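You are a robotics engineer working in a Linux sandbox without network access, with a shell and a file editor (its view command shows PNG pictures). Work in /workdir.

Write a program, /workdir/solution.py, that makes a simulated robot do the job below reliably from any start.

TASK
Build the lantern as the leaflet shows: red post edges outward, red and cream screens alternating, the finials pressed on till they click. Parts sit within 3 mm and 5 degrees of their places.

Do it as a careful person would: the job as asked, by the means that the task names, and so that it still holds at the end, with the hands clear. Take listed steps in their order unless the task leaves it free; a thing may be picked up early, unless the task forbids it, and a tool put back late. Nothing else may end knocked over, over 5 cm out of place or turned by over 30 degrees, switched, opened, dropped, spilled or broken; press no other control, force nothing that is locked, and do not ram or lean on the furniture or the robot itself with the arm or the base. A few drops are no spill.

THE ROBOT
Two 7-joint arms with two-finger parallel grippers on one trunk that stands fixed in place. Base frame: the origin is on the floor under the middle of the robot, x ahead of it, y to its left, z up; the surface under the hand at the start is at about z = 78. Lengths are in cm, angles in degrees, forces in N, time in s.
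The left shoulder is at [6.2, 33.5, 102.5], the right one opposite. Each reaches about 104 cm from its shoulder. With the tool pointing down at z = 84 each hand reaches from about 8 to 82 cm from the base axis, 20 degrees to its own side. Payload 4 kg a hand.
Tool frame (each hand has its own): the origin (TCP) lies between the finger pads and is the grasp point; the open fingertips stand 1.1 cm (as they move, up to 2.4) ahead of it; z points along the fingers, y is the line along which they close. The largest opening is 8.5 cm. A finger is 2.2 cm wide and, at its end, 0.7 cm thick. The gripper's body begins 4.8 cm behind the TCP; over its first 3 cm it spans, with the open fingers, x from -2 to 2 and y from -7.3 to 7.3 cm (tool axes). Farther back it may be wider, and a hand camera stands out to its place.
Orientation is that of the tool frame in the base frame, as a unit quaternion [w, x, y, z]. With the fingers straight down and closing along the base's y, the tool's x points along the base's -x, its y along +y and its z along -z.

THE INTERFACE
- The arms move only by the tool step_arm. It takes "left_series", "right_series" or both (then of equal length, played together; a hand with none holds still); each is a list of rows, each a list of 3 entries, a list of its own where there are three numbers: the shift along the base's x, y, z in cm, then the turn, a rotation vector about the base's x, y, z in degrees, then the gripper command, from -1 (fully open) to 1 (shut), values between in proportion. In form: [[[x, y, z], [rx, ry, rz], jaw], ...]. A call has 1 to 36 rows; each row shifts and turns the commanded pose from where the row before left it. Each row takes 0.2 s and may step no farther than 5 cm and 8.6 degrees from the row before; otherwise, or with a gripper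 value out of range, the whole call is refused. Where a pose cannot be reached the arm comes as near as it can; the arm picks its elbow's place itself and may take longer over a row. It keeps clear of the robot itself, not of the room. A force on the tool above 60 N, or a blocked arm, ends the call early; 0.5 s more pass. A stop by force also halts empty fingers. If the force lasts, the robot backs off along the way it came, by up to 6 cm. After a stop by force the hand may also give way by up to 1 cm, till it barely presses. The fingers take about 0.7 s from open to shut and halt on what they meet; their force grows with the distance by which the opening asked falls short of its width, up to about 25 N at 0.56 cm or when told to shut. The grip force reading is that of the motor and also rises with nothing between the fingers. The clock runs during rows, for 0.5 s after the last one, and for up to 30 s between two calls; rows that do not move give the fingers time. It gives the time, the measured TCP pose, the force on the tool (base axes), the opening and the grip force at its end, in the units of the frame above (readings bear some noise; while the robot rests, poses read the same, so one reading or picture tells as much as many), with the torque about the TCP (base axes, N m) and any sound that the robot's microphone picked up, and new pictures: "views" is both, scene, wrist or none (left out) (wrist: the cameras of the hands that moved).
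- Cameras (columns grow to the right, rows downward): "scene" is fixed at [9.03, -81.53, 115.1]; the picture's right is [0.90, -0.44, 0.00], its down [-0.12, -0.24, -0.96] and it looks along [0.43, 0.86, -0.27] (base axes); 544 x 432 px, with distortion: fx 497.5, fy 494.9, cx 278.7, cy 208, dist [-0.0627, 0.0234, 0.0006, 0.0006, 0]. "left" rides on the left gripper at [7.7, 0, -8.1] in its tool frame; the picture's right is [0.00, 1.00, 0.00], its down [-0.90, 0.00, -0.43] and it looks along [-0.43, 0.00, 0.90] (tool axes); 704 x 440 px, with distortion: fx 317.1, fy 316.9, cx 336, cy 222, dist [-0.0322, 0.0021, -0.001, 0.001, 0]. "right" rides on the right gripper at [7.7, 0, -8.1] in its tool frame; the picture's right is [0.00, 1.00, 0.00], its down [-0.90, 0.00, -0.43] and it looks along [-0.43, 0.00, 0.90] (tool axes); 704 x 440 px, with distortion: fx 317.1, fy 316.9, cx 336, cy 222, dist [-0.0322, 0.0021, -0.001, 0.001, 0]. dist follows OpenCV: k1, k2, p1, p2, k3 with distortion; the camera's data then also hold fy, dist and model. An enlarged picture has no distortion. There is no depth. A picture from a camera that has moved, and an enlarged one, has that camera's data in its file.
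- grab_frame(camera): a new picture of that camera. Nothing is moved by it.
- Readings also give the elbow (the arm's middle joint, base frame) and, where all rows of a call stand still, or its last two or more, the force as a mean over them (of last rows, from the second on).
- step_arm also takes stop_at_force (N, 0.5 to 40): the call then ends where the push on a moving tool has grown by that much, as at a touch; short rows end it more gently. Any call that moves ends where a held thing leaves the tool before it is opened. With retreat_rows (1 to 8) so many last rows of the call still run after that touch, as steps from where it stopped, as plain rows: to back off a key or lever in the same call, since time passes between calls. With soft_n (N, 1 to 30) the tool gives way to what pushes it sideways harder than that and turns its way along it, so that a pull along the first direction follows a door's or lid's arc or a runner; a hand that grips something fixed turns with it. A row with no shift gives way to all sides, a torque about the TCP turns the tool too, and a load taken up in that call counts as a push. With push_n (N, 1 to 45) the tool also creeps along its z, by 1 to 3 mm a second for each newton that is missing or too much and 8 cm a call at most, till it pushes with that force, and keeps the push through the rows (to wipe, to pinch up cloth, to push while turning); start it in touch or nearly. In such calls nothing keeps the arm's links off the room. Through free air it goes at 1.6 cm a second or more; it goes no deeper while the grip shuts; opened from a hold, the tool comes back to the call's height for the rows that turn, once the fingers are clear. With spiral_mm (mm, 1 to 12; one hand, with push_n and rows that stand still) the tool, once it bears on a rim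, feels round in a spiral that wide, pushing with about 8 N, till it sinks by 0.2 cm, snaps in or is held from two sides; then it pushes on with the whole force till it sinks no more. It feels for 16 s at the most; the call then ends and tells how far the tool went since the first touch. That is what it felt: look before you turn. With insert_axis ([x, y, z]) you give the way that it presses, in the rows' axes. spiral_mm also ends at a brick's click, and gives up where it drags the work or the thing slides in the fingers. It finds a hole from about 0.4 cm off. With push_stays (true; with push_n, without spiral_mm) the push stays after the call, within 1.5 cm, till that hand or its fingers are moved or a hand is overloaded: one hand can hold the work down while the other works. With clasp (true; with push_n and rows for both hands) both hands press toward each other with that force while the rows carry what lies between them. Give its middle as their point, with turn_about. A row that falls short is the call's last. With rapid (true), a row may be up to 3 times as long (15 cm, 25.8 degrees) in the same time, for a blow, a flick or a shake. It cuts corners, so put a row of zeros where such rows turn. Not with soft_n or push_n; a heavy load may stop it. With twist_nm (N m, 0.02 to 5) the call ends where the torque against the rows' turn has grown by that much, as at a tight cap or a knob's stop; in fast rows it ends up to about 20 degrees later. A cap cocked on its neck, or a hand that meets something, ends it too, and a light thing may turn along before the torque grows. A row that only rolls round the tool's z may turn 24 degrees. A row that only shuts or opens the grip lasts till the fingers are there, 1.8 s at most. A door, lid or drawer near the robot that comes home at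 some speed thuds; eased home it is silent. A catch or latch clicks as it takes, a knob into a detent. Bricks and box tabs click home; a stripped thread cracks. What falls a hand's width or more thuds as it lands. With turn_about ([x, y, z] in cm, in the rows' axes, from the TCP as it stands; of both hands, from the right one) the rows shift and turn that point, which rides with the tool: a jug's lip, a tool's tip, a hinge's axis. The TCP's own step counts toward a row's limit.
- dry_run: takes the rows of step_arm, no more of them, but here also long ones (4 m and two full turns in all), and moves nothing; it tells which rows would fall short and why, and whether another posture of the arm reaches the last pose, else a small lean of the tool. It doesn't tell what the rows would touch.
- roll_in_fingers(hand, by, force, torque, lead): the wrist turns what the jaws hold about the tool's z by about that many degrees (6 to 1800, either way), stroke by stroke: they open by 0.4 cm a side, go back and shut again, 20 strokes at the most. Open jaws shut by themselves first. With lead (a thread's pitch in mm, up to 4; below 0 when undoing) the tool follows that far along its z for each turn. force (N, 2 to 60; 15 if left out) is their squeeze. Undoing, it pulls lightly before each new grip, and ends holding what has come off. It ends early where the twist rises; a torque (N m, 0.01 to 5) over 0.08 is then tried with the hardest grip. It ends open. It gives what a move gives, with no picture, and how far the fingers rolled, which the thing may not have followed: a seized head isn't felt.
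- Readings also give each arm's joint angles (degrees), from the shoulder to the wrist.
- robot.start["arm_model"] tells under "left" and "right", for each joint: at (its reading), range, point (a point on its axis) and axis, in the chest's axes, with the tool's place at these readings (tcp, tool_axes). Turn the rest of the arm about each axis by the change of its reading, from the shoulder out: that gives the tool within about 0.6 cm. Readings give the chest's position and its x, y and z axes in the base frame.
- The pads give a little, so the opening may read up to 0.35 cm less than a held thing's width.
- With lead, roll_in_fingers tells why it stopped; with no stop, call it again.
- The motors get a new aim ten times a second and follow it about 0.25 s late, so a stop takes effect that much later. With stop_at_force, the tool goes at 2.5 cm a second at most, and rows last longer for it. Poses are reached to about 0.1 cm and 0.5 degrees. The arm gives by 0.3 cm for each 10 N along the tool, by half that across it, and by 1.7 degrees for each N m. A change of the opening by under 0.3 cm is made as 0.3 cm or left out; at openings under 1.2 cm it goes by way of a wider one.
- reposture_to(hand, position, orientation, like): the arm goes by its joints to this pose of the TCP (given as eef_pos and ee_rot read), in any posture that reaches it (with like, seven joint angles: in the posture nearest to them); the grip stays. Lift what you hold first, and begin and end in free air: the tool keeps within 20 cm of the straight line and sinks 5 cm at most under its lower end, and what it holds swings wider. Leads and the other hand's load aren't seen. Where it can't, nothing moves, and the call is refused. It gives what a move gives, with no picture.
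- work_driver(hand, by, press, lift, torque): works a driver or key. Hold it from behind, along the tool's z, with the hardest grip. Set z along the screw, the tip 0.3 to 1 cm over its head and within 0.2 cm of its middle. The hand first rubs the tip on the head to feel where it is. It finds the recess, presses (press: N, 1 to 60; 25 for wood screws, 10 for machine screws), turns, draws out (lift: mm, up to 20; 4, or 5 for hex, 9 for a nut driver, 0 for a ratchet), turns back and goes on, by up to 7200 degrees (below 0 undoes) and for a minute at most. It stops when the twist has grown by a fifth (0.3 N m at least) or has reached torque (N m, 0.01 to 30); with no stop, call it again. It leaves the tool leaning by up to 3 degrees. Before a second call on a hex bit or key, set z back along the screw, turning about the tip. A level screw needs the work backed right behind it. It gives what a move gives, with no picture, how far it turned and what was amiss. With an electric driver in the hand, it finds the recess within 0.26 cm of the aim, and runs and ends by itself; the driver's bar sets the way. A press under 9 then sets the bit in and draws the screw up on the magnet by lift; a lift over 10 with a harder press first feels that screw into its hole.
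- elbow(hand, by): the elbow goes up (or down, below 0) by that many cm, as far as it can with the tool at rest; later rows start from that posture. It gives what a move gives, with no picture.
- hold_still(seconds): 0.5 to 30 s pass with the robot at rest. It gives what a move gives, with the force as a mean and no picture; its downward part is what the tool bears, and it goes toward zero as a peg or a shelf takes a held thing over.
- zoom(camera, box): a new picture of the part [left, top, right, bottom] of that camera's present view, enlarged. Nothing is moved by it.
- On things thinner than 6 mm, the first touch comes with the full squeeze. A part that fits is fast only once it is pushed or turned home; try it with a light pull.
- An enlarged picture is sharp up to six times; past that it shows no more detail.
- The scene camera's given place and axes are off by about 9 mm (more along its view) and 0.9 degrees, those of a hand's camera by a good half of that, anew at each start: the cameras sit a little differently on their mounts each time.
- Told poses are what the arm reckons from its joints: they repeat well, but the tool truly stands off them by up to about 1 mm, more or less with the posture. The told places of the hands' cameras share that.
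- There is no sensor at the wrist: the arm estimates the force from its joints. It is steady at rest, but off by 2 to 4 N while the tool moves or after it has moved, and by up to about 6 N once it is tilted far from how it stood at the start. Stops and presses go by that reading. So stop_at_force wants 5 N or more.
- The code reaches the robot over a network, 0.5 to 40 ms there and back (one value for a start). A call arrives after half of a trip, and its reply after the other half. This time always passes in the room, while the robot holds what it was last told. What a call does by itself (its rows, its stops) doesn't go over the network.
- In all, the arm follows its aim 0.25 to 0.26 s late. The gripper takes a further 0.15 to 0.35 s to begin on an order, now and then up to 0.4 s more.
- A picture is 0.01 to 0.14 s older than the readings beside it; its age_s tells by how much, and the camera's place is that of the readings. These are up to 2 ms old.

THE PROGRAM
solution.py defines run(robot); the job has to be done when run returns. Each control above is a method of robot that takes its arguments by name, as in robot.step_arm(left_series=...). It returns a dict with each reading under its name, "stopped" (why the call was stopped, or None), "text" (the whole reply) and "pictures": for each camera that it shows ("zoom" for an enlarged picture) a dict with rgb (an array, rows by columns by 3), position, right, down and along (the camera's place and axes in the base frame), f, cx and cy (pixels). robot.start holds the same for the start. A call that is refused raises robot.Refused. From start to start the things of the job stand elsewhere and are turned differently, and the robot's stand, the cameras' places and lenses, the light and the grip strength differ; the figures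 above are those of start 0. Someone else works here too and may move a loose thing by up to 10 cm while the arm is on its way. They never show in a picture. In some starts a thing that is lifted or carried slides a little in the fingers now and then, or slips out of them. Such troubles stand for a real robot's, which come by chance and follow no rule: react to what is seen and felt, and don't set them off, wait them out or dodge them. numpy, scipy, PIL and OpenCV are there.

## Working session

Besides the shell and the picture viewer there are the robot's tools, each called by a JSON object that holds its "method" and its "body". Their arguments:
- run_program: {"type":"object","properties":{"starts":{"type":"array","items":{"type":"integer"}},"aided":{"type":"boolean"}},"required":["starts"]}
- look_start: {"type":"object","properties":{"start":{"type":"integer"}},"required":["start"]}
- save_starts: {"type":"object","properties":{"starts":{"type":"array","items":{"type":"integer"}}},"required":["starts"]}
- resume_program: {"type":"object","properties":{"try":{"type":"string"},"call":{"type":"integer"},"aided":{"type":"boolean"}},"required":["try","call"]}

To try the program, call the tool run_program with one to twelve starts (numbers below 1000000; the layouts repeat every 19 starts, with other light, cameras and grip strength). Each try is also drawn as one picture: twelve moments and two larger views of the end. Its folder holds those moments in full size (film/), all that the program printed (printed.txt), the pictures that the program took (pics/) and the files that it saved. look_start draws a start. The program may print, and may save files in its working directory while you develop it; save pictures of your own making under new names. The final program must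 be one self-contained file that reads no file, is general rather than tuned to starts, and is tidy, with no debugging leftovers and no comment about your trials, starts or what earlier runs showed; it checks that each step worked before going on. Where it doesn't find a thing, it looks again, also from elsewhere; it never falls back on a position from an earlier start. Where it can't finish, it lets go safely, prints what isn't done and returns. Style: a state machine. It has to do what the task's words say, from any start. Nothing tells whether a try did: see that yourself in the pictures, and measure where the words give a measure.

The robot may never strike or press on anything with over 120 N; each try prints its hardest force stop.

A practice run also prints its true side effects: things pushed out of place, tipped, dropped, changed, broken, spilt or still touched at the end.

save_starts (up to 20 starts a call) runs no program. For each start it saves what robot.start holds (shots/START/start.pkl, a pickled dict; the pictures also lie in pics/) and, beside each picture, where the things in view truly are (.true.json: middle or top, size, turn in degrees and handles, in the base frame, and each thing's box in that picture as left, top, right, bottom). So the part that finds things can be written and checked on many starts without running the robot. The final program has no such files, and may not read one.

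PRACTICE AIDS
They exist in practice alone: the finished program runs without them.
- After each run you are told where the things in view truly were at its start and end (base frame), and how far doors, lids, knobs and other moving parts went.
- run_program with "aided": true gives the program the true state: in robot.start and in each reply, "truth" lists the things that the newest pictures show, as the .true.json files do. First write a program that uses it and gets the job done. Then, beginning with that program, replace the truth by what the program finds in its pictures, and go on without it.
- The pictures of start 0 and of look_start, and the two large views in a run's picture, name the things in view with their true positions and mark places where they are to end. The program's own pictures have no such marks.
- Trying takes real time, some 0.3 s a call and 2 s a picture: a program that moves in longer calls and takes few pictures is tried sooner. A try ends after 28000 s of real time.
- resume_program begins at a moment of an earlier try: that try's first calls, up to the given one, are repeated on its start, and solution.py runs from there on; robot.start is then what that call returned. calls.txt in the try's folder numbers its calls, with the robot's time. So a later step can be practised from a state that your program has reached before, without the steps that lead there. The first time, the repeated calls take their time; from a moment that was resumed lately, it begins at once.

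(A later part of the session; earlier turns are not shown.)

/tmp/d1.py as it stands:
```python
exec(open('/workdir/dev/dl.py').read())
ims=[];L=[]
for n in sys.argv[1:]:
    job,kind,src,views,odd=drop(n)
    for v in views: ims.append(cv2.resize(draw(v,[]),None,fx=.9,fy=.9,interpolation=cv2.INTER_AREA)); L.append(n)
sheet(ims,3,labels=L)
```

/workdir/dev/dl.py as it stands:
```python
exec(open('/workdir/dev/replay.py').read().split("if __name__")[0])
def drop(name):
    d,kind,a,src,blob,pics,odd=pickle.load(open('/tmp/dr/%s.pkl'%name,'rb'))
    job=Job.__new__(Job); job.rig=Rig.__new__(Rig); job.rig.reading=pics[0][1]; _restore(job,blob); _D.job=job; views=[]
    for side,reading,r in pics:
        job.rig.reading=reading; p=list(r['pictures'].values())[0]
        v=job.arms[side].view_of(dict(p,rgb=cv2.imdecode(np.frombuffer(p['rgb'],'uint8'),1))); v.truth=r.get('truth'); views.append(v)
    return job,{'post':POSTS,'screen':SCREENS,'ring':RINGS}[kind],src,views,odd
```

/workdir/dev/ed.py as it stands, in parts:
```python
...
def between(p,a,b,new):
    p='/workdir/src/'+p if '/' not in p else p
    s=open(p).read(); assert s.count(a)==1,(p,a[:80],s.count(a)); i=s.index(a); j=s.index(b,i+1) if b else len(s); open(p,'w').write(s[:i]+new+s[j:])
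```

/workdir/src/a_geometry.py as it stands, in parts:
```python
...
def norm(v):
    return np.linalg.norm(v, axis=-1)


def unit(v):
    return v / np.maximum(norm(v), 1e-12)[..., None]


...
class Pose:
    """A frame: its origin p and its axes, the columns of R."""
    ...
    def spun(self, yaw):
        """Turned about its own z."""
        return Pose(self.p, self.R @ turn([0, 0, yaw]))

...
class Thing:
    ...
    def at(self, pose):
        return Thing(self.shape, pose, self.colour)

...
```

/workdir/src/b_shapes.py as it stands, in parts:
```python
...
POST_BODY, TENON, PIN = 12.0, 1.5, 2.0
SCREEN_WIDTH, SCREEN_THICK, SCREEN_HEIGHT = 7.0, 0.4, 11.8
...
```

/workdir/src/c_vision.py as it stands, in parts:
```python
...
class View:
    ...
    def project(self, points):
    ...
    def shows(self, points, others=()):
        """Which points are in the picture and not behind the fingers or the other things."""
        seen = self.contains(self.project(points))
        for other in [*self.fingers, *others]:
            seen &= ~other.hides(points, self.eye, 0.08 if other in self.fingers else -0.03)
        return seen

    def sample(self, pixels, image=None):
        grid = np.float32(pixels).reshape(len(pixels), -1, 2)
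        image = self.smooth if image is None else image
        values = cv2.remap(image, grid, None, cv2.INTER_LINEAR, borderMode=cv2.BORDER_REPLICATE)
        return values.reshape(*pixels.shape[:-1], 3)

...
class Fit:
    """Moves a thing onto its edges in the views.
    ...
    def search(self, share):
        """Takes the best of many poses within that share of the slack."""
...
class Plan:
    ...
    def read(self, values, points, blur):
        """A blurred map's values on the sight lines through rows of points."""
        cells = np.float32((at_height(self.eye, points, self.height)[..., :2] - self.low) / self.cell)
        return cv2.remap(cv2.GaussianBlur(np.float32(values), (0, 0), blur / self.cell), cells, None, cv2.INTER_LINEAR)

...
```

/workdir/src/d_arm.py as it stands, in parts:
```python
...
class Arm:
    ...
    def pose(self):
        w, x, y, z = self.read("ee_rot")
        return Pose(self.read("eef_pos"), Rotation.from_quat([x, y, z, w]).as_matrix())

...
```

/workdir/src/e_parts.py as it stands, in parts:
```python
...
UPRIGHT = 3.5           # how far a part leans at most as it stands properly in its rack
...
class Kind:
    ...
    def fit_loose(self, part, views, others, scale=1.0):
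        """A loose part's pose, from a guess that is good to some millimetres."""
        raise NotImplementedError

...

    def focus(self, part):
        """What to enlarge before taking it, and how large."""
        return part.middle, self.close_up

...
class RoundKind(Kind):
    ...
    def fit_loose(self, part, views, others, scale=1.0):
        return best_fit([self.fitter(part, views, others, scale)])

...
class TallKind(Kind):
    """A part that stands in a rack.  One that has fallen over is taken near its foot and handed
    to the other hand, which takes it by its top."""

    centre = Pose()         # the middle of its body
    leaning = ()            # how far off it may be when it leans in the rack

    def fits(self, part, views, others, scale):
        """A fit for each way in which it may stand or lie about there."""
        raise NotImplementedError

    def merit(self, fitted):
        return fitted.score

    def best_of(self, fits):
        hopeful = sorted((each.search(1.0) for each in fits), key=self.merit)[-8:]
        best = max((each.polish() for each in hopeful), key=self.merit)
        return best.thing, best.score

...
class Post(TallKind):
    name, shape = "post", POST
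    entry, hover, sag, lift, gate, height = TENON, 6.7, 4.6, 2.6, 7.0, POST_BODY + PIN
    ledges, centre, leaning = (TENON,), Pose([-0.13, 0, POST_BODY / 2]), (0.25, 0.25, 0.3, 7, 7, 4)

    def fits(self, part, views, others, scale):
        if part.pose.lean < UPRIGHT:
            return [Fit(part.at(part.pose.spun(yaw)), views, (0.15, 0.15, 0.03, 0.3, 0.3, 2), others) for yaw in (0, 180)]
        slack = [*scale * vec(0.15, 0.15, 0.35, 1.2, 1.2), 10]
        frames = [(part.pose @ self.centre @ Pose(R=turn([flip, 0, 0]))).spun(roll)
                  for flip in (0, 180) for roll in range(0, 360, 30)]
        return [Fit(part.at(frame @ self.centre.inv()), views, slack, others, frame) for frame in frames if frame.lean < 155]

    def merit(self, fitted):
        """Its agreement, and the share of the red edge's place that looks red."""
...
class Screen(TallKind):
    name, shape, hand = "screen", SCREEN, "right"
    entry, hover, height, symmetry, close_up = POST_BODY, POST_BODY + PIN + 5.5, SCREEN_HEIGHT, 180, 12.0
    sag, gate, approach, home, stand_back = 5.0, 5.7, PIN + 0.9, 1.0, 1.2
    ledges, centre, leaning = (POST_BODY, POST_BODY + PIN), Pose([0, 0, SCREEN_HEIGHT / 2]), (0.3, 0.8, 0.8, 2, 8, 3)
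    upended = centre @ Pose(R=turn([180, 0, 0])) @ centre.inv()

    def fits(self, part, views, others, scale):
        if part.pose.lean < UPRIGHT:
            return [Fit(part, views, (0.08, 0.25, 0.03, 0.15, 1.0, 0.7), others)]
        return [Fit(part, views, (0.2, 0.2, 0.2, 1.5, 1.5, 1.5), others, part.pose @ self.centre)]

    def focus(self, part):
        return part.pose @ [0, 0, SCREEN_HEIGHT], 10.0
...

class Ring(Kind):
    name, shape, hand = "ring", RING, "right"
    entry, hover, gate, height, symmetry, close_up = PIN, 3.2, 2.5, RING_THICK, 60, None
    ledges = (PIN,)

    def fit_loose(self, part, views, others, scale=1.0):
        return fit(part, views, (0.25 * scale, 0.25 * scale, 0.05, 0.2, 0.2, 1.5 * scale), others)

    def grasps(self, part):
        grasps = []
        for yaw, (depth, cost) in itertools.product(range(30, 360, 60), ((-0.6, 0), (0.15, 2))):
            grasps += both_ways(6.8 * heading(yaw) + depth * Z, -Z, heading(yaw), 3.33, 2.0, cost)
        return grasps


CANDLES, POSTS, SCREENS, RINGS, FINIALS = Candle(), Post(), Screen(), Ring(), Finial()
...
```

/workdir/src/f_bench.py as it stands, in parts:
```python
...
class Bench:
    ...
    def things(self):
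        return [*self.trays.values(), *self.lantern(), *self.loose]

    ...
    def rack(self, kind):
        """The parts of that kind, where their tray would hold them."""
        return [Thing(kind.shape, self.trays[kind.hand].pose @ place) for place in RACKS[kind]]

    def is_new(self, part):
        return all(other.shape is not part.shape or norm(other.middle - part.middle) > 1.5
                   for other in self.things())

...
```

```bash
cd /workdir; cat > /tmp/d8.py <<'EOF'
exec(open('/workdir/dev/dl.py').read())
import os,time
for f in sorted(os.listdir('/tmp/dr'))[int(sys.argv[1])::2]:
    job,kind,src,views,odd=drop(f[:-4]); b=job.bench
    if kind is RINGS: continue
    T={tuple(np.round(t['centre'])):t for v in views for t in v.truth if kind.name in t['name']}
    places=b.rack(kind); o=[]
    for place in places:
        others=b.things()+[p for p in places if p is not place and b.is_new(p)]
        others=[x for x in others if norm(x.pose.p-place.pose.p)>1]
        u,s=kind.fit_loose(place,views,others)
        m=u.pose@[-.13,0,6.25] if kind is POSTS else u.middle
        t=min(T.values(),key=lambda t:norm(m-t['centre'])); d=m-t['centre']
        o.append('%s%.2f/e%.1f/l%.0f'%('*' if b.is_new(place) else '',s,norm(d),u.pose.lean))
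    print(f[4:-4],kind.name,[t['tilt'] for t in odd],' '.join(o))
EOF
(OMP_NUM_THREADS=1 python3 /tmp/d8.py 0 > /tmp/o0 2>&1 & OMP_NUM_THREADS=1 python3 /tmp/d8.py 1 > /tmp/o1 2>&1; wait); cat /tmp/o0 /tmp/o1 | sort -k2,2 -k1,1; cat src/b_shapes.py | sed -n 1,191p
```

```text
start12_58 post [95] 0.77/e0.1/l0 *0.24/e6.6/l0 0.70/e0.2/l0 0.70/e0.1/l0 0.71/e0.2/l0 0.83/e0.2/l0
start12_77 post [95] *0.74/e0.1/l0 *0.21/e6.7/l0 0.80/e0.2/l0 0.65/e0.2/l0 0.73/e0.2/l0 0.79/e0.2/l0
start12_97 post [95, 108] *0.80/e0.2/l0 *0.21/e6.9/l0 0.80/e0.1/l0 0.85/e0.2/l0 0.80/e0.1/l0 *0.17/e6.8/l0
start14_58 post [0] 0.69/e0.1/l0 *0.26/e3.9/l0 0.78/e0.1/l0 0.64/e0.2/l0 0.75/e0.1/l0 0.78/e0.1/l0
start14_77 post [0] 0.75/e0.1/l0 *0.21/e3.8/l0 0.71/e0.1/l0 0.73/e0.1/l0 *0.63/e0.1/l0 0.74/e0.1/l0
start14_97 post [0, 11] 0.70/e0.2/l0 *0.23/e4.0/l0 0.74/e0.1/l0 0.72/e0.1/l0 *0.71/e0.1/l0 *0.78/e0.1/l11
start16_58 post [0] 0.73/e0.1/l0 *0.30/e2.3/l0 0.82/e0.1/l0 0.72/e0.1/l0 0.72/e0.1/l0 0.82/e0.1/l0
start16_77 post [0, 90] 0.82/e0.1/l0 *0.34/e2.5/l0 0.78/e0.1/l0 0.85/e0.1/l0 *0.20/e6.7/l0 0.75/e0.1/l0
start16_97 post [0, 90] *0.70/e0.1/l0 *0.52/e2.2/l0 0.62/e0.1/l0 0.73/e0.1/l0 *0.22/e6.9/l0 0.86/e0.1/l0
start18_56 post [90] 0.78/e0.1/l0 0.82/e0.1/l0 0.88/e0.1/l0 0.82/e0.1/l0 0.80/e0.1/l0 *0.17/e6.7/l0
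start18_75 post [9, 90, 90] 0.76/e0.1/l0 0.73/e0.4/l6 0.84/e0.1/l0 0.80/e0.1/l0 *0.25/e6.8/l0 *0.26/e6.8/l0
start18_94 post [90, 90] 0.68/e0.1/l0 0.80/e0.1/l0 *0.69/e0.1/l0 0.79/e0.1/l0 *0.24/e6.6/l0 *0.30/e6.8/l0
start1_58 post [] 0.72/e0.2/l0 0.77/e0.1/l0 *0.66/e0.1/l0 0.82/e0.1/l0 0.76/e0.1/l0 0.73/e0.1/l0
start1_77 post [] *0.76/e0.1/l0 0.73/e0.1/l0 *0.73/e0.2/l0 0.74/e0.1/l0 0.75/e0.1/l0 0.83/e0.1/l0
start1_96 post [] *0.81/e0.1/l0 0.81/e0.1/l0 *0.78/e0.2/l0 *0.77/e0.1/l0 0.82/e0.1/l0 0.66/e0.1/l0
start2_58 post [] 0.76/e0.1/l0 0.80/e0.1/l0 0.83/e0.2/l0 0.80/e0.1/l0 *0.75/e0.1/l0 0.77/e0.1/l0
start2_77 post [] 0.74/e0.2/l0 0.82/e0.1/l0 0.81/e0.2/l0 0.84/e0.1/l0 *0.75/e0.1/l0 *0.67/e0.1/l0
start2_96 post [] 0.73/e0.1/l0 0.75/e0.1/l0 *0.64/e0.2/l0 0.61/e0.1/l0 *0.62/e0.2/l0 *0.76/e0.2/l0
start4_58 post [] 0.85/e0.2/l0 0.83/e0.2/l0 0.82/e0.2/l0 0.82/e0.1/l0 *0.72/e0.1/l0 0.80/e0.1/l0
start4_78 post [] 0.79/e0.1/l0 0.74/e0.2/l0 0.89/e0.2/l0 *0.74/e0.1/l0 *0.80/e0.1/l0 0.72/e0.2/l0
start4_97 post [] 0.76/e0.2/l0 0.78/e0.2/l0 0.83/e0.1/l0 *0.80/e0.1/l0 *0.75/e0.1/l0 *0.76/e0.1/l0
start5_58 post [] *0.68/e0.1/l0 0.62/e0.1/l0 0.79/e0.1/l0 0.56/e0.1/l0 0.66/e0.1/l0 0.84/e0.1/l0
start5_78 post [] *0.69/e0.1/l0 *0.64/e0.1/l0 0.71/e0.1/l0 0.61/e0.2/l0 0.64/e0.2/l0 0.82/e0.1/l0
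start5_97 post [] *0.68/e0.1/l0 *0.78/e0.1/l0 0.81/e0.1/l0 0.74/e0.1/l0 *0.63/e0.1/l0 0.68/e0.1/l0
start7_58 post [] 0.73/e0.1/l0 0.67/e0.1/l0 0.85/e0.1/l0 *0.61/e0.1/l0 0.71/e0.1/l0 0.72/e0.1/l0
start7_77 post [95] 0.75/e0.1/l0 *0.22/e6.9/l0 0.81/e0.1/l0 *0.74/e0.1/l0 0.65/e0.1/l0 0.77/e0.1/l0
start7_97 post [95] *0.62/e0.1/l0 *0.19/e6.9/l0 0.72/e0.1/l0 *0.64/e0.2/l0 0.69/e0.1/l0 0.85/e0.1/l0
start9_56 post [7, 90, 11, 10] 0.82/e0.1/l7 0.77/e0.1/l0 0.84/e0.1/l0 0.71/e0.1/l10 0.86/e0.2/l11 *0.17/e6.1/l0
start9_76 post [7, 90, 11, 10] 0.83/e0.0/l7 0.85/e0.1/l0 *0.76/e0.2/l0 0.77/e0.1/l10 0.77/e0.1/l11 *0.15/e6.1/l0
start9_96 post [7, 90, 11, 10] 0.74/e0.2/l7 *0.76/e0.1/l0 *0.73/e0.2/l0 0.79/e0.2/l10 0.80/e0.3/l11 *0.18/e6.1/l0
start12_118 screen [] 0.69/e0.0/l0 0.81/e0.0/l0 0.77/e0.1/l0 0.73/e0.1/l0 0.75/e0.0/l0 *0.42/e2.7/l1
start12_137 screen [90] 0.86/e0.1/l0 *0.53/e4.4/l1 0.89/e0.0/l0 0.83/e0.1/l0 0.81/e0.0/l0 *0.42/e2.7/l1
start12_156 screen [93, 90] *0.43/e4.5/l0 *0.68/e5.0/l7 0.83/e0.1/l0 0.80/e0.1/l0 0.79/e0.0/l0 *0.44/e2.7/l1
start14_118 screen [3] 0.83/e0.1/l0 0.84/e0.1/l0 *0.88/e0.1/l2 0.71/e0.1/l0 0.70/e0.1/l0 0.75/e0.1/l0
start14_138 screen [3] *0.78/e0.0/l2 0.73/e0.1/l0 *0.83/e0.1/l2 0.73/e0.1/l0 0.70/e0.1/l0 0.77/e0.1/l0
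start14_158 screen [3] *0.75/e0.2/l2 *0.80/e0.1/l2 *0.81/e0.2/l2 0.77/e0.1/l0 0.88/e0.2/l0 0.76/e0.1/l0
start16_118 screen [95] *0.39/e4.5/l1 0.81/e0.1/l0 0.86/e0.1/l0 0.79/e0.1/l0 0.82/e0.1/l0 0.87/e0.1/l0
start16_137 screen [95] *0.66/e3.6/l7 0.86/e0.1/l0 0.88/e0.1/l0 *0.86/e0.0/l2 0.86/e0.1/l0 0.79/e0.0/l0
start16_156 screen [95, 100] *0.30/e4.5/l1 *0.36/e4.7/l1 0.91/e0.1/l0 *0.83/e0.1/l2 0.82/e0.1/l0 0.85/e0.1/l0
start18_115 screen [] 0.77/e0.1/l0 0.72/e0.2/l0 0.88/e0.1/l1 0.72/e0.1/l0 *0.81/e0.1/l0 0.75/e0.2/l0
start18_134 screen [90] *0.39/e4.7/l1 0.77/e0.2/l0 0.86/e0.2/l0 0.78/e0.1/l0 *0.81/e0.2/l0 0.82/e0.2/l0
start18_154 screen [90, 90] *0.34/e4.6/l1 0.78/e0.2/l0 0.76/e0.1/l1 0.79/e0.1/l0 *0.62/e0.2/l1 *0.54/e4.2/l3
start1_117 screen [] 0.70/e0.3/l0 *0.82/e0.2/l0 0.81/e0.2/l0 0.73/e0.1/l0 0.83/e0.2/l0 0.84/e0.1/l0
start1_136 screen [] 0.79/e0.2/l0 *0.87/e0.1/l0 0.87/e0.2/l0 0.74/e0.1/l0 *0.80/e0.2/l0 0.82/e0.1/l0
start1_155 screen [] 0.81/e0.2/l0 *0.81/e0.1/l0 0.82/e0.1/l0 *0.77/e0.1/l0 *0.87/e0.2/l0 0.86/e0.1/l0
start2_117 screen [] 0.83/e0.0/l0 *0.76/e0.1/l2 0.83/e0.0/l0 0.74/e0.1/l0 0.79/e0.0/l0 0.82/e0.1/l0
start2_136 screen [3] 0.73/e0.0/l0 *0.89/e0.1/l2 0.84/e0.0/l0 0.65/e0.1/l0 *0.66/e0.7/l2 0.79/e0.1/l0
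start2_156 screen [14, 3] 0.82/e0.1/l0 *0.79/e0.1/l2 *0.88/e0.1/l14 0.69/e0.1/l0 *0.64/e0.6/l2 0.78/e0.0/l0
start4_118 screen [] *0.73/e0.7/l1 0.80/e0.0/l0 0.73/e0.1/l0 0.72/e0.0/l0 0.76/e0.1/l0 0.79/e0.1/l0
start4_137 screen [] *0.84/e0.1/l0 *0.57/e0.6/l1 0.82/e0.1/l0 0.70/e0.0/l0 0.78/e0.1/l0 0.81/e0.1/l0
start4_156 screen [] *0.64/e0.6/l0 *0.66/e0.6/l0 *0.85/e0.1/l0 0.72/e0.1/l0 0.68/e0.1/l0 0.76/e0.1/l0
start5_118 screen [3] 0.81/e0.0/l0 0.84/e0.1/l0 0.84/e0.0/l0 0.70/e0.1/l0 *0.80/e0.0/l2 0.70/e0.2/l0
start5_138 screen [75, 3] 0.84/e0.0/l0 0.77/e0.1/l0 *0.32/e4.4/l0 0.68/e0.1/l0 *0.76/e0.0/l2 0.75/e0.2/l0
start5_158 screen [75, 3, 94] 0.75/e0.1/l0 0.75/e0.0/l0 *0.50/e4.5/l2 0.76/e0.1/l0 *0.78/e0.1/l2 *0.53/e4.5/l1
start7_118 screen [] *0.87/e0.1/l0 0.83/e0.1/l0 0.83/e0.1/l0 0.84/e0.1/l0 0.88/e0.1/l0 0.89/e0.1/l0
start7_137 screen [90] *0.85/e0.0/l0 0.81/e0.1/l0 0.79/e0.1/l0 *0.55/e4.5/l1 0.85/e0.1/l0 0.83/e0.1/l0
start7_156 screen [90] *0.86/e0.0/l0 0.82/e0.1/l0 *0.94/e0.1/l0 *0.34/e4.4/l1 0.83/e0.1/l0 0.84/e0.1/l0
start9_117 screen [12] 0.79/e0.2/l0 0.80/e0.1/l0 0.77/e0.2/l0 *0.71/e1.4/l11 0.81/e0.2/l0 0.81/e0.1/l0
start9_136 screen [12, 95] 0.84/e0.1/l0 0.80/e0.0/l0 *0.39/e4.4/l0 *0.70/e0.7/l10 0.80/e0.1/l0 0.79/e0.0/l0
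# --------------------------------------------------------------------- the kit and the hand

TABLE_Z = 78.0
WORK_AREA = (10, -62), (92, 58)
BOARD = 0.8                 # thickness of the trays
RACK_TOP = 2.5              # the posts' block, over the table
BASE_HEIGHT = 2.7
WELL_DEPTH = 1.5
SOCKET_RADIUS = 8.0         # the circle of the posts
BAY_RADIUS = SOCKET_RADIUS * math.cos(math.radians(30))
POST_BODY, TENON, PIN = 12.0, 1.5, 2.0
SCREEN_WIDTH, SCREEN_THICK, SCREEN_HEIGHT = 7.0, 0.4, 11.8
RING_THICK, RING_REST = 1.0, 2.0
CANDLE_RADIUS, CANDLE_BODY, CANDLE_HEIGHT = 2.0, 5.7, 8.1
FINIAL_RADIUS, FINIAL_HEIGHT = 0.9, 2.47

RACK_PLACES = [(x, y) for x in (-3.5, 3.5) for y in (-7, 0, 7)]
PEG_PLACES = [(x, y) for x in (-17.5, -11.5) for y in (-1.5, 3.5, 8.5)]
SLOT_ROWS = (12.5, 17.0, 21.5)
SLOT_PLACES = [(x, y) for x in SLOT_ROWS for y in (-5.2, 5.2)]
POST_BOARD = rectangle(-20.5, 6.5, -11, 11)
SCREEN_BOARD = rectangle(-9, 24, -11, 11)


def make_base():
    """Origin in the middle of its top, x toward a socket."""
    shape = Shape().loop(polygon(9.7), 0).solid(polygon(9.7), -BASE_HEIGHT, 0)
    shape.solid(polygon(10.2), -BASE_HEIGHT, -1.8).loop(polygon(2.12, 24), 0)
    for k in range(6):
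        shape.loop(placed(rectangle(-0.55, 0.55, -0.45, 0.45), 60 * k, (SOCKET_RADIUS, 0)), 0)
    return shape


def make_ring():
    """Origin in the middle of its underside, x toward a hole."""
    outer, inner = polygon(9.8), polygon(5.73, 6, 30)
    shape = Shape().loop(outer, RING_THICK).loop(inner, RING_THICK)
    for k in range(6):
        shape.loop(placed(rectangle(-0.45, 0.45, -0.45, 0.45), 60 * k, (SOCKET_RADIUS, 0)), RING_THICK)
        piece = np.array([inner[5], 8.487 * heading(-30)[:2], outer[0], 8.487 * heading(30)[:2], inner[0]])
        shape.solid(placed(piece, 60 * k), 0, RING_THICK)
    return shape


def make_pin():
    """The brass pin on a post, in the post's frame."""
    top = POST_BODY + PIN
    shape = Shape().turned([(POST_BODY + 0.3, 0.345), (top - 0.25, 0.345), (top, 0.225)])
    return shape.loop(polygon(0.225, 12), top).solid(polygon(0.34, 8), POST_BODY, top - 0.2)


def make_pin_in_hole():
    """What shows of a pin over the ring, and its hole there."""
    level = POST_BODY + RING_THICK
    shape = Shape().add(make_pin(), Pose()).loop(rectangle(-0.45, 0.45, -0.45, 0.45), level)
    return shape.solid(polygon(2), level - 0.5, level - 0.05)


def make_post():
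    """Origin at its shoulder, x toward the red edge, z toward the pin."""
    half = np.array([[0.007, 1.188], [-0.283, 1.02], [0.007, 0.518],
                     [-0.452, 0.253], [-0.742, 0.755], [-0.98, 0.618]])
    section = np.vstack([[[0.693, 0]], half, [[-0.624, 0]], half[::-1] * [1, -1]])
    shape = Shape().loop(section, POST_BODY).loop(section, 0)
    shape.uprights(section[[1, 2, 5, 6, 8, 9, 12, 13]], 0, POST_BODY)
    shape.uprights([[0.79, 0], [0.575, 0.205], [0.575, -0.205]], 0.2, POST_BODY - 0.2)
    shape.solid(section[[0, 1, 6, 8, 13]], 0, POST_BODY)
    return shape.block(rectangle(-0.5, 0.5, -0.4, 0.4), -TENON, 0).add(make_pin(), Pose())


def make_screen():
    """Origin in the middle of its foot, x square to its faces."""
    plan = rectangle(-SCREEN_THICK / 2, SCREEN_THICK / 2, -SCREEN_WIDTH / 2, SCREEN_WIDTH / 2)
    shape = Shape().block(plan, 0, SCREEN_HEIGHT)
    panel = rectangle(-SCREEN_WIDTH / 2 + 0.6, SCREEN_WIDTH / 2 - 0.6, 0.6, SCREEN_HEIGHT - 0.6)
    for x in (-SCREEN_THICK / 2, SCREEN_THICK / 2):
        corners = np.column_stack([np.full(4, x), panel])
        shape.edges += list(zip(corners, np.roll(corners, -1, 0)))
    return shape


def make_flame():
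    shape = Shape().turned([(6.2, 0.45), (6.5, 0.5), (CANDLE_HEIGHT, 0.08)])
    return shape.solid(polygon(0.42), CANDLE_BODY, 6.8).solid(polygon(0.08), 6.8, CANDLE_HEIGHT)


def make_candle():
    shape = Shape().turned([(0, CANDLE_RADIUS), (CANDLE_BODY, CANDLE_RADIUS)])
    return shape.solid(polygon(CANDLE_RADIUS, 12), 0, CANDLE_BODY).add(make_flame(), Pose())


def make_finial():
    shape = Shape().turned([(0, 0.78), (0.2, FINIAL_RADIUS), (1.33, FINIAL_RADIUS), (1.72, 0.61),
                            (2.04, 0.6), (FINIAL_HEIGHT, 0.17)])
    return shape.solid(polygon(0.88, 12), 0.1, 1.4).solid(polygon(0.58, 8), 1.4, 2.3)


def make_post_tray():
    """Origin on the table amid the posts, x away from the finials' pegs."""
    shape = Shape().loop(POST_BOARD, BOARD).solid(POST_BOARD, 0, BOARD)
    block = rectangle(-6.5, 6.5, -11, 11)
    shape.loop(block, RACK_TOP).solid(block, 0, RACK_TOP)
    for place in PEG_PLACES:
        shape.solid(polygon(0.3) + place, 0, BOARD + 0.9)
    return shape


def make_screen_tray():
    """Origin on the table under the ring's place, x toward the screens."""
    shape = Shape().loop(SCREEN_BOARD, BOARD).solid(SCREEN_BOARD, 0, BOARD)
    for y in (-4, 4):
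        shape.solid(rectangle(-8, 8, y - 0.6, y + 0.6), 0, RING_REST)
    for x in SLOT_ROWS:
        shape.solid(rectangle(x - 0.8, x + 0.8, -10, 10), 0, 2.8)
    return shape


BASE, RING, POST, SCREEN = make_base(), make_ring(), make_post(), make_screen()
CANDLE, FLAME, FINIAL = make_candle(), make_flame(), make_finial()
POST_PIN, PIN_IN_HOLE = make_pin(), make_pin_in_hole()
POST_TRAY, SCREEN_TRAY = make_post_tray(), make_screen_tray()

HAND = Shape().solid(rectangle(-5, 10, -8, 8), -36, 3)
UNKNOWN = Shape().solid(rectangle(0, 120, -90, 90), 0, 24)      # what may stand on a table not yet seen
OPEN = 8.5


def fingertip(opening):
    """How far the fingertips stand ahead of the TCP."""
    return math.sqrt(5.715 ** 2 - (opening / 2 - 0.6) ** 2) - 3.295


@functools.lru_cache(maxsize=64)
def fingers_shape(opening):
    """The two fingers as they block the hand camera's view, in the tool frame."""
    shape, tip, inner = Shape(), fingertip(opening), opening / 2
    for sign in (1, -1):
        for half, y0, y1, z0, z1 in ((1.1, inner, inner + 0.65, tip - 3.8, tip),
                                     (0.75, inner, inner + 1.25, tip - 4.2, tip - 0.65),
                                     (1.4, inner, inner + 2.6, tip - 8, tip - 3.6),
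                                     (1.95, inner + 1.6, 7.3, -10, tip - 4.2)):
            shape.solid(rectangle(-half, half, *sorted((sign * y0, sign * y1))), z0, z1)
    return shape


def make_pads():
    """The edges of the fully open pads that the hand camera sees, in the tool frame."""
    shape, back = Shape(), -2.77
    for inner, joint, outer in np.outer((1, -1), (4.2, 4.35, 4.86)):
        shape.solid(rectangle(-1.1, 1.1, *sorted((inner, outer))), back, 0.65)
        shape.uprights([(1.1, inner), (1.1, joint), (1.1, outer)], back, 0.4).uprights([(-1.1, inner)], back + 1, 0)
        shape.edges += [(vec(1.1, joint, z), vec(1.1, outer, z)) for z in (back, 0.65)]
        shape.edges += [(vec(1.1, y, back), vec(-0.7, y, back)) for y in (inner, joint)]
        shape.edges += [(vec(0.6, inner, 0.93), vec(-0.6, inner, 0.93))]
    return shape


PADS = make_pads()


@functools.lru_cache(maxsize=64)
def hand_balls(opening):
    """The hand as balls (x, y, z, radius) in the tool frame; the pads' corners are sharp."""
    tip, inner, balls = fingertip(opening), opening / 2, []
    knuckle = vec(6.0, -6.2 - 2.5 * opening / OPEN)
    for sign in (1, -1):
        balls += [(x, sign * (inner + y), tip - z, 0) for x in np.linspace(-1.1, 1.1, 7)
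                  for y in (0, 0.33, 0.65) for z in (0, 0.6, 1.3, 2.4, 3.8) if z == 0 or y != 0.33]
        balls += [(x, sign * (inner + 1.25), tip - z, 0) for x in (-0.75, 0, 0.75) for z in (0.65, 1.5, 3)]
        balls += [(x, sign * y, z, 1.0) for x in (-0.9, 0.9)
                  for y, z in np.linspace(vec(inner + 1.4, tip - 4.8), knuckle, 5)]
        balls += [(0, sign * y, -6.9, 2.1) for y in (1, 3)] + [(5.2, sign * 2.6, -14.5, 2.8)]
    balls += [(0, 0, -z, 4.6) for z in (12.5, 16, 20, 24, 28, 32)]
    balls += [(x, 0, -9.8, 2.2) for x in (-3.2, 0, 3.2)] + [(7.8, 0, -9.4, 2.2), (6, 0, -11.5, 2)]
    return np.array(balls)


def clearance(balls, poses, obstacles, enough=4.0):
    """For each pose, the least gap between the balls and the obstacles or the table."""
    centres = np.array([pose @ balls[:, :3] for pose in poses])
    radii = np.broadcast_to(balls[:, 3], centres.shape[:2])
    gaps = np.minimum(centres[..., 2] - TABLE_Z - radii, enough)
    for obstacle in obstacles:
        corners = obstacle.corners
        beyond = np.maximum(corners.min(0) - centres, centres - corners.max(0)).max(-1)
        near = beyond - radii < gaps
        if near.any():
            gaps[near] = np.minimum(gaps[near], obstacle.distance(centres[near]) - radii[near])
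    return gaps.min(1)
```

```bash
cd /workdir; rm -f /tmp/a.png; python3 /tmp/d1.py 018_start12_156 018_start16_137 018_start9_117 2>&1 | tail -3; sed -n '/^def draw/,/^def sheet/p' dev/replay.py dev/vl.py | head -30
```

```text
def draw(v,things,others=(),k=1,crop=None,gamma=.7):
    im=(255*(v.rgb/255)**gamma).astype('uint8'); im=cv2.resize(im,None,fx=k,fy=k,interpolation=cv2.INTER_CUBIC)
    for t in things:
        tr=Trace(t,v,[o for o in others if o is not t],0)
        if len(tr.points):
            off,trust=tr.nearest(max(1,.04*tr.scale))
            for p,o,w in zip(tr.pixels,off,trust):
                good=abs(o)<1.3*max(1,.04*tr.scale) and w>.4
                cv2.circle(im,tuple(np.rint(((p+.5)*k-.5)*16).astype(int).tolist()),14,(0,255,255) if good else (255,0,255),-1,cv2.LINE_AA,4)
    if crop is not None:
        c,w,h=crop; u=(v.project(np.array(c))*k).astype(int); x0=int(np.clip(u[0]-w//2,0,max(0,im.shape[1]-w))); y0=int(np.clip(u[1]-h//2,0,max(0,im.shape[0]-h))); im=im[y0:y0+h,x0:x0+w]
    return im
def sheet(ims,cols=2,out='/tmp/a.png',labels=None):
```

View /tmp/a.png

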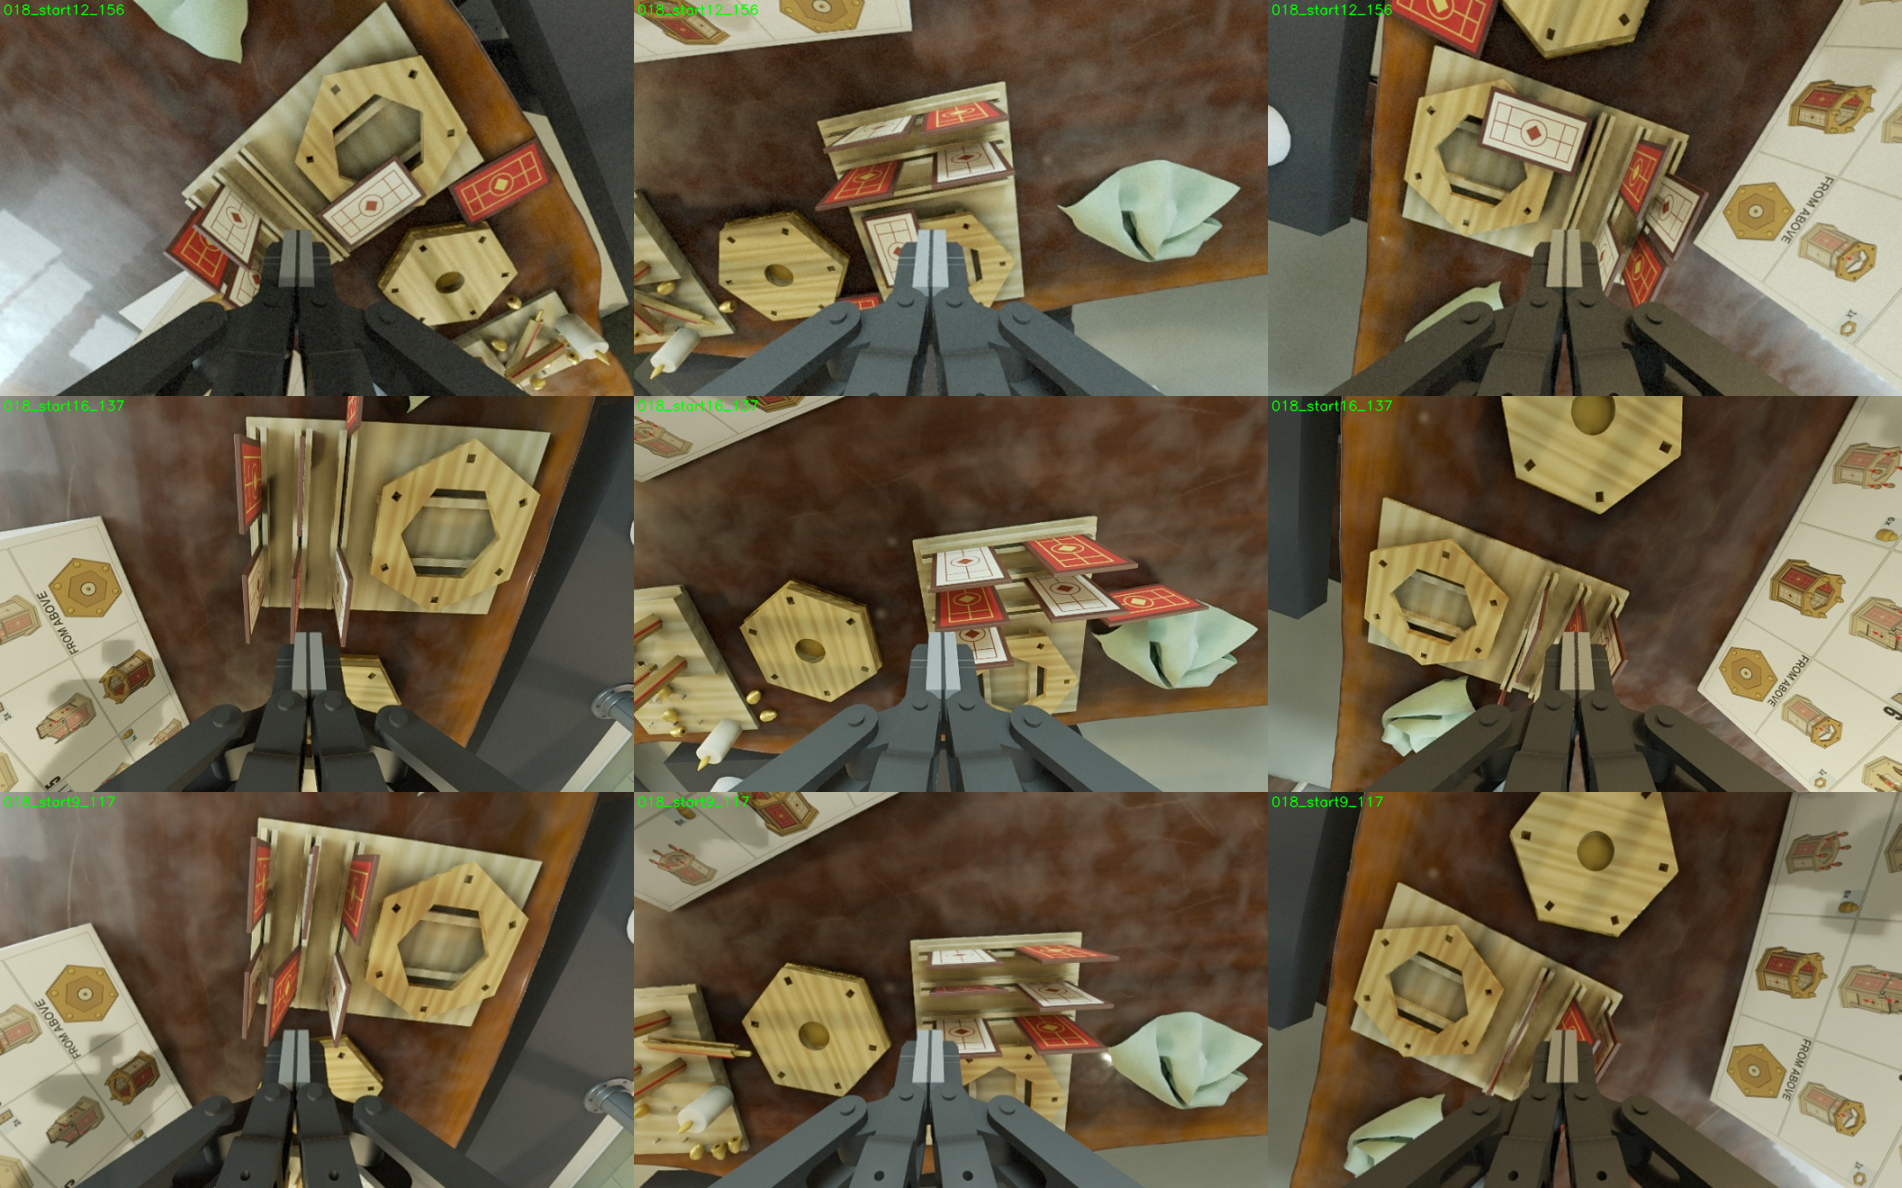

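```bash
cd /workdir; cat > /tmp/e1.py <<'EOF'
exec(open('/workdir/dev/ed.py').read())
between('src/e_parts.py','''    def fit_loose(self, part, views, others, scale=1.0):
        found, score = self.best_of(self.fits(part, views, others, scale))''','''    @staticmethod
    def by_the_side''','''    def fit_loose(self, part, views, others, scale=1.0):
        found, score = self.best_of(self.fits(part, views, others, scale))
        if score < 0.65 and part.pose.lean < UPRIGHT:
            fits = [Fit(part.at(part.pose @ shift), views, self.leaning, others).search(1.0) for shift in self.astray]
            astray, better = self.best_of(fits)
            if better > max(score + 0.15, 0.65):
                return astray, better
        return found, score

''')
EOF
cat dev/ed.py
```

```text
def sub(p,a,b):
    p='/workdir/src/'+p if '/' not in p else p
    s=open(p).read(); assert s.count(a)==1,(p,a[:80],s.count(a)); open(p,'w').write(s.replace(a,b))
def between(p,a,b,new):
    p='/workdir/src/'+p if '/' not in p else p
    s=open(p).read(); assert s.count(a)==1,(p,a[:80],s.count(a)); i=s.index(a); j=s.index(b,i+1) if b else len(s); open(p,'w').write(s[:i]+new+s[j:])
```

```bash
cd /workdir; cat >> /tmp/e1.py <<'EOF'
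sub('src/e_parts.py','''    leaning = ()            # how far off it may be when it leans in the rack
''','''    astray = ()             # first guesses at one that has fallen back into the rack, from its place there
    leaning = ()            # how far off those may be
''')
sub('src/e_parts.py','''    ledges, centre, leaning = (TENON,), Pose([-0.13, 0, POST_BODY / 2]), (0.25, 0.25, 0.3, 7, 7, 4)
''','''    ledges, centre = (TENON,), Pose([-0.13, 0, POST_BODY / 2])
    astray, leaning = (Pose(), Pose().spun(180)), (0.25, 0.25, 0.3, 7, 7, 4)
''')
sub('src/e_parts.py','''    ledges, centre, leaning = (POST_BODY, POST_BODY + PIN), Pose([0, 0, SCREEN_HEIGHT / 2]), (0.3, 0.8, 0.8, 2, 8, 3)
''','''    ledges, centre = (POST_BODY, POST_BODY + PIN), Pose([0, 0, SCREEN_HEIGHT / 2])
    astray, leaning = [Pose(shift * Y) for shift in (0, -1.5, 1.5, -3, 3)], (0.3, 0.8, 0.8, 2, 8, 3)
''')
sub('src/e_parts.py','''    def focus(self, part):
        return part.pose @ [0, 0, SCREEN_HEIGHT], 10.0
''','''    def merit(self, fitted):
        return fitted.score + 0.5 * self.framed(fitted.thing, fitted.views, fitted.others)

    def focus(self, part):
        return part.pose @ [0, 0, SCREEN_HEIGHT], 10.0
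''')
between('src/e_parts.py','''    @staticmethod
    def colour(part, views, others):''','''class Ring(Kind)''','''    @staticmethod
    def faces(part, views):
        """The views that show it other than on edge, each with the pose of the face that it shows."""
        slants = [unit(view.eye - part.middle) @ part.pose.R[:, 0] for view in views]
        return [(view, part.pose @ Pose(math.copysign(0.25, slant) * X))
                for view, slant in zip(views, slants) if abs(slant) > 0.15]

    def framed(self, part, views, others):
        """The share of its frame that looks darker than the panel beside it."""
        sides = [(y * (SCREEN_WIDTH / 2 - 0.3), z, -y, 0) for y in (-1, 1) for z in np.linspace(1.5, 10.3, 12)]
        ends = [(y, SCREEN_HEIGHT / 2 + z * 5.6, 0, -z) for z in (-1, 1) for y in np.linspace(-2.2, 2.2, 8)]
        marks, darker = np.array(sides + ends), []
        for view, face in self.faces(part, views):
            frame, panel = (face @ np.pad(marks[:, :2] + step * marks[:, 2:], ((0, 0), (1, 0))) for step in (0, 0.6))
            seen = view.shows(frame, others) & view.shows(panel, others)
            frame, panel = (view.sample(view.project(points))[seen, 0] for points in (frame, panel))
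            darker += list(1.25 * frame < panel)
        return (sum(darker) + 1) / (len(darker) + 2)

    def colour(self, part, views, others):
        """"red" or "cream", or None where too little of a framed panel shows."""
        grid = list(itertools.product([0], np.linspace(-2.5, 2.5, 9), np.linspace(3, 10.6, 12)))
        colours = [view.colours(face @ grid, others) for view, face in self.faces(part, views)]
        colours = np.vstack([np.zeros((0, 3)), *colours])
        if len(colours) < 20 or self.framed(part, views, others) < 0.6:
            return None
        red = np.mean(colours[:, 0] > 1.7 * colours[:, 1])
        return "red" if red > 0.55 else "cream" if red < 0.4 else None


''')
EOF
python3 /tmp/e1.py && python3 dev/build.py && sed -i "s|o.append('%s%.2f/e%.1f/l%.0f'%('\*' if b.is_new(place) else '',s,norm(d),u.pose.lean))|o.append('%s%.2f/e%.1f/l%.0f/f%.2f'%('*' if b.is_new(place) else '',s,norm(d),u.pose.lean,SCREENS.framed(u,views,others)))|; s/if kind is RINGS: continue/if kind is not SCREENS: continue/" /tmp/d8.py
(OMP_NUM_THREADS=1 python3 /tmp/d8.py 0 > /tmp/o0 2>&1 & OMP_NUM_THREADS=1 python3 /tmp/d8.py 1 > /tmp/o1 2>&1; wait); cat /tmp/o0 /tmp/o1 | sort -k2,2 -k1,1
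```

```text
2882 lines
start12_118 screen [] 0.69/e0.0/l0/f0.95 0.81/e0.0/l0/f0.89 0.77/e0.1/l0/f0.97 0.73/e0.1/l0/f0.95 0.75/e0.0/l0/f0.92 *0.85/e0.1/l2/f0.89
start12_137 screen [90] 0.86/e0.1/l0/f0.97 *0.75/e5.9/l3/f0.14 0.89/e0.0/l0/f0.97 0.83/e0.1/l0/f0.96 0.81/e0.0/l0/f0.91 *0.89/e0.0/l2/f0.98
start12_156 screen [93, 90] *0.43/e4.5/l0/f0.12 *0.68/e5.0/l7/f0.24 0.83/e0.1/l0/f0.96 0.80/e0.1/l0/f0.95 0.79/e0.0/l0/f0.84 *0.84/e0.1/l2/f0.97
start14_118 screen [3] 0.83/e0.1/l0/f0.95 0.84/e0.1/l0/f0.96 *0.88/e0.1/l2/f0.97 0.71/e0.1/l0/f0.84 0.70/e0.1/l0/f0.97 0.75/e0.1/l0/f0.98
start14_138 screen [3] *0.78/e0.0/l2/f0.92 0.73/e0.1/l0/f0.99 *0.83/e0.1/l2/f0.97 0.73/e0.1/l0/f0.90 0.70/e0.1/l0/f0.92 0.77/e0.1/l0/f0.88
start14_158 screen [3] *0.75/e0.2/l2/f0.92 *0.80/e0.1/l2/f0.95 *0.81/e0.2/l2/f0.74 0.77/e0.1/l0/f0.81 0.88/e0.2/l0/f0.96 0.76/e0.1/l0/f0.98
start16_118 screen [95] *0.39/e4.5/l1/f0.07 0.81/e0.1/l0/f0.98 0.86/e0.1/l0/f0.99 0.79/e0.1/l0/f0.95 0.82/e0.1/l0/f0.92 0.87/e0.1/l0/f0.85
start16_137 screen [95] *0.69/e3.9/l7/f0.17 0.86/e0.1/l0/f0.92 0.88/e0.1/l0/f0.97 *0.86/e0.0/l2/f0.94 0.86/e0.1/l0/f0.95 0.79/e0.0/l0/f0.80
start16_156 screen [95, 100] *0.30/e4.5/l1/f0.13 *0.36/e4.7/l1/f0.07 0.91/e0.1/l0/f0.98 *0.83/e0.1/l2/f0.97 0.82/e0.1/l0/f0.87 0.85/e0.1/l0/f0.84
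start18_115 screen [] 0.77/e0.1/l0/f0.94 0.72/e0.2/l0/f0.80 0.88/e0.1/l1/f0.98 0.72/e0.1/l0/f0.93 *0.81/e0.1/l0/f0.98 0.75/e0.2/l0/f0.82
start18_134 screen [90] *0.39/e4.7/l1/f0.08 0.77/e0.2/l0/f0.97 0.86/e0.2/l0/f0.96 0.78/e0.1/l0/f0.95 *0.81/e0.2/l0/f0.96 0.82/e0.2/l0/f0.97
start18_154 screen [90, 90] *0.34/e4.6/l1/f0.14 0.78/e0.2/l0/f0.79 0.76/e0.1/l1/f0.97 0.79/e0.1/l0/f0.96 *0.62/e0.2/l1/f0.88 *0.54/e4.2/l3/f0.14
start1_117 screen [] 0.70/e0.3/l0/f0.81 *0.82/e0.2/l0/f0.94 0.81/e0.2/l0/f0.91 0.73/e0.1/l0/f0.64 0.83/e0.2/l0/f0.91 0.84/e0.1/l0/f0.91
start1_136 screen [] 0.79/e0.2/l0/f0.93 *0.87/e0.1/l0/f0.67 0.87/e0.2/l0/f0.72 0.74/e0.1/l0/f0.65 *0.80/e0.2/l0/f0.66 0.82/e0.1/l0/f0.81
start1_155 screen [] 0.81/e0.2/l0/f0.95 *0.81/e0.1/l0/f0.96 0.82/e0.1/l0/f0.95 *0.77/e0.1/l0/f0.94 *0.87/e0.2/l0/f0.89 0.86/e0.1/l0/f0.95
start2_117 screen [] 0.83/e0.0/l0/f0.97 *0.76/e0.1/l2/f0.98 0.83/e0.0/l0/f0.95 0.74/e0.1/l0/f0.93 0.79/e0.0/l0/f0.92 0.82/e0.1/l0/f0.86
start2_136 screen [3] 0.73/e0.0/l0/f0.68 *0.89/e0.1/l2/f0.75 0.84/e0.0/l0/f0.98 0.65/e0.1/l0/f0.86 *0.66/e0.7/l2/f0.23 0.79/e0.1/l0/f0.97
start2_156 screen [14, 3] 0.82/e0.1/l0/f0.98 *0.79/e0.1/l2/f0.92 *0.43/e1.8/l0/f0.42 0.69/e0.1/l0/f0.88 *0.64/e0.6/l2/f0.35 0.78/e0.0/l0/f0.98
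start4_118 screen [] *0.73/e0.7/l1/f0.50 0.80/e0.0/l0/f0.50 0.73/e0.1/l0/f0.94 0.72/e0.0/l0/f0.89 0.76/e0.1/l0/f0.92 0.79/e0.1/l0/f0.96
start4_137 screen [] *0.84/e0.1/l0/f0.95 *0.77/e0.1/l0/f0.97 0.82/e0.1/l0/f0.97 0.70/e0.0/l0/f0.95 0.78/e0.1/l0/f0.93 0.81/e0.1/l0/f0.93
start4_156 screen [] *0.64/e0.6/l0/f0.42 *0.66/e0.6/l0/f0.69 *0.85/e0.1/l0/f0.97 0.72/e0.1/l0/f0.85 0.68/e0.1/l0/f0.91 0.76/e0.1/l0/f0.93
start5_118 screen [3] 0.81/e0.0/l0/f0.96 0.84/e0.1/l0/f0.80 0.84/e0.0/l0/f0.85 0.70/e0.1/l0/f0.93 *0.80/e0.0/l2/f0.81 0.70/e0.2/l0/f0.83
start5_138 screen [75, 3] 0.84/e0.0/l0/f0.98 0.77/e0.1/l0/f0.98 *0.32/e4.4/l0/f0.02 0.68/e0.1/l0/f0.85 *0.76/e0.0/l2/f0.96 0.75/e0.2/l0/f0.85
start5_158 screen [75, 3, 94] 0.75/e0.1/l0/f0.98 0.75/e0.0/l0/f0.98 *0.50/e4.5/l2/f0.12 0.76/e0.1/l0/f0.95 *0.78/e0.1/l2/f0.59 *0.53/e4.5/l1/f0.07
start7_118 screen [] *0.87/e0.1/l0/f0.97 0.83/e0.1/l0/f0.93 0.83/e0.1/l0/f0.98 0.84/e0.1/l0/f0.88 0.88/e0.1/l0/f0.98 0.89/e0.1/l0/f0.99
start7_137 screen [90] *0.85/e0.0/l0/f0.97 0.81/e0.1/l0/f0.98 0.79/e0.1/l0/f0.94 *0.74/e5.4/l1/f0.12 0.85/e0.1/l0/f0.50 0.83/e0.1/l0/f0.94
start7_156 screen [90] *0.86/e0.0/l0/f0.96 0.82/e0.1/l0/f0.95 *0.94/e0.1/l0/f0.98 *0.34/e4.4/l1/f0.07 0.83/e0.1/l0/f0.99 0.84/e0.1/l0/f0.98
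start9_117 screen [12] 0.79/e0.2/l0/f0.81 0.80/e0.1/l0/f0.78 0.77/e0.2/l0/f0.94 *0.67/e0.7/l12/f0.96 0.81/e0.2/l0/f0.50 0.81/e0.1/l0/f0.88
start9_136 screen [12, 95] 0.84/e0.1/l0/f0.98 0.80/e0.0/l0/f0.97 *0.39/e4.4/l0/f0.08 *0.69/e0.4/l9/f0.75 0.80/e0.1/l0/f0.92 0.79/e0.0/l0/f0.87
```

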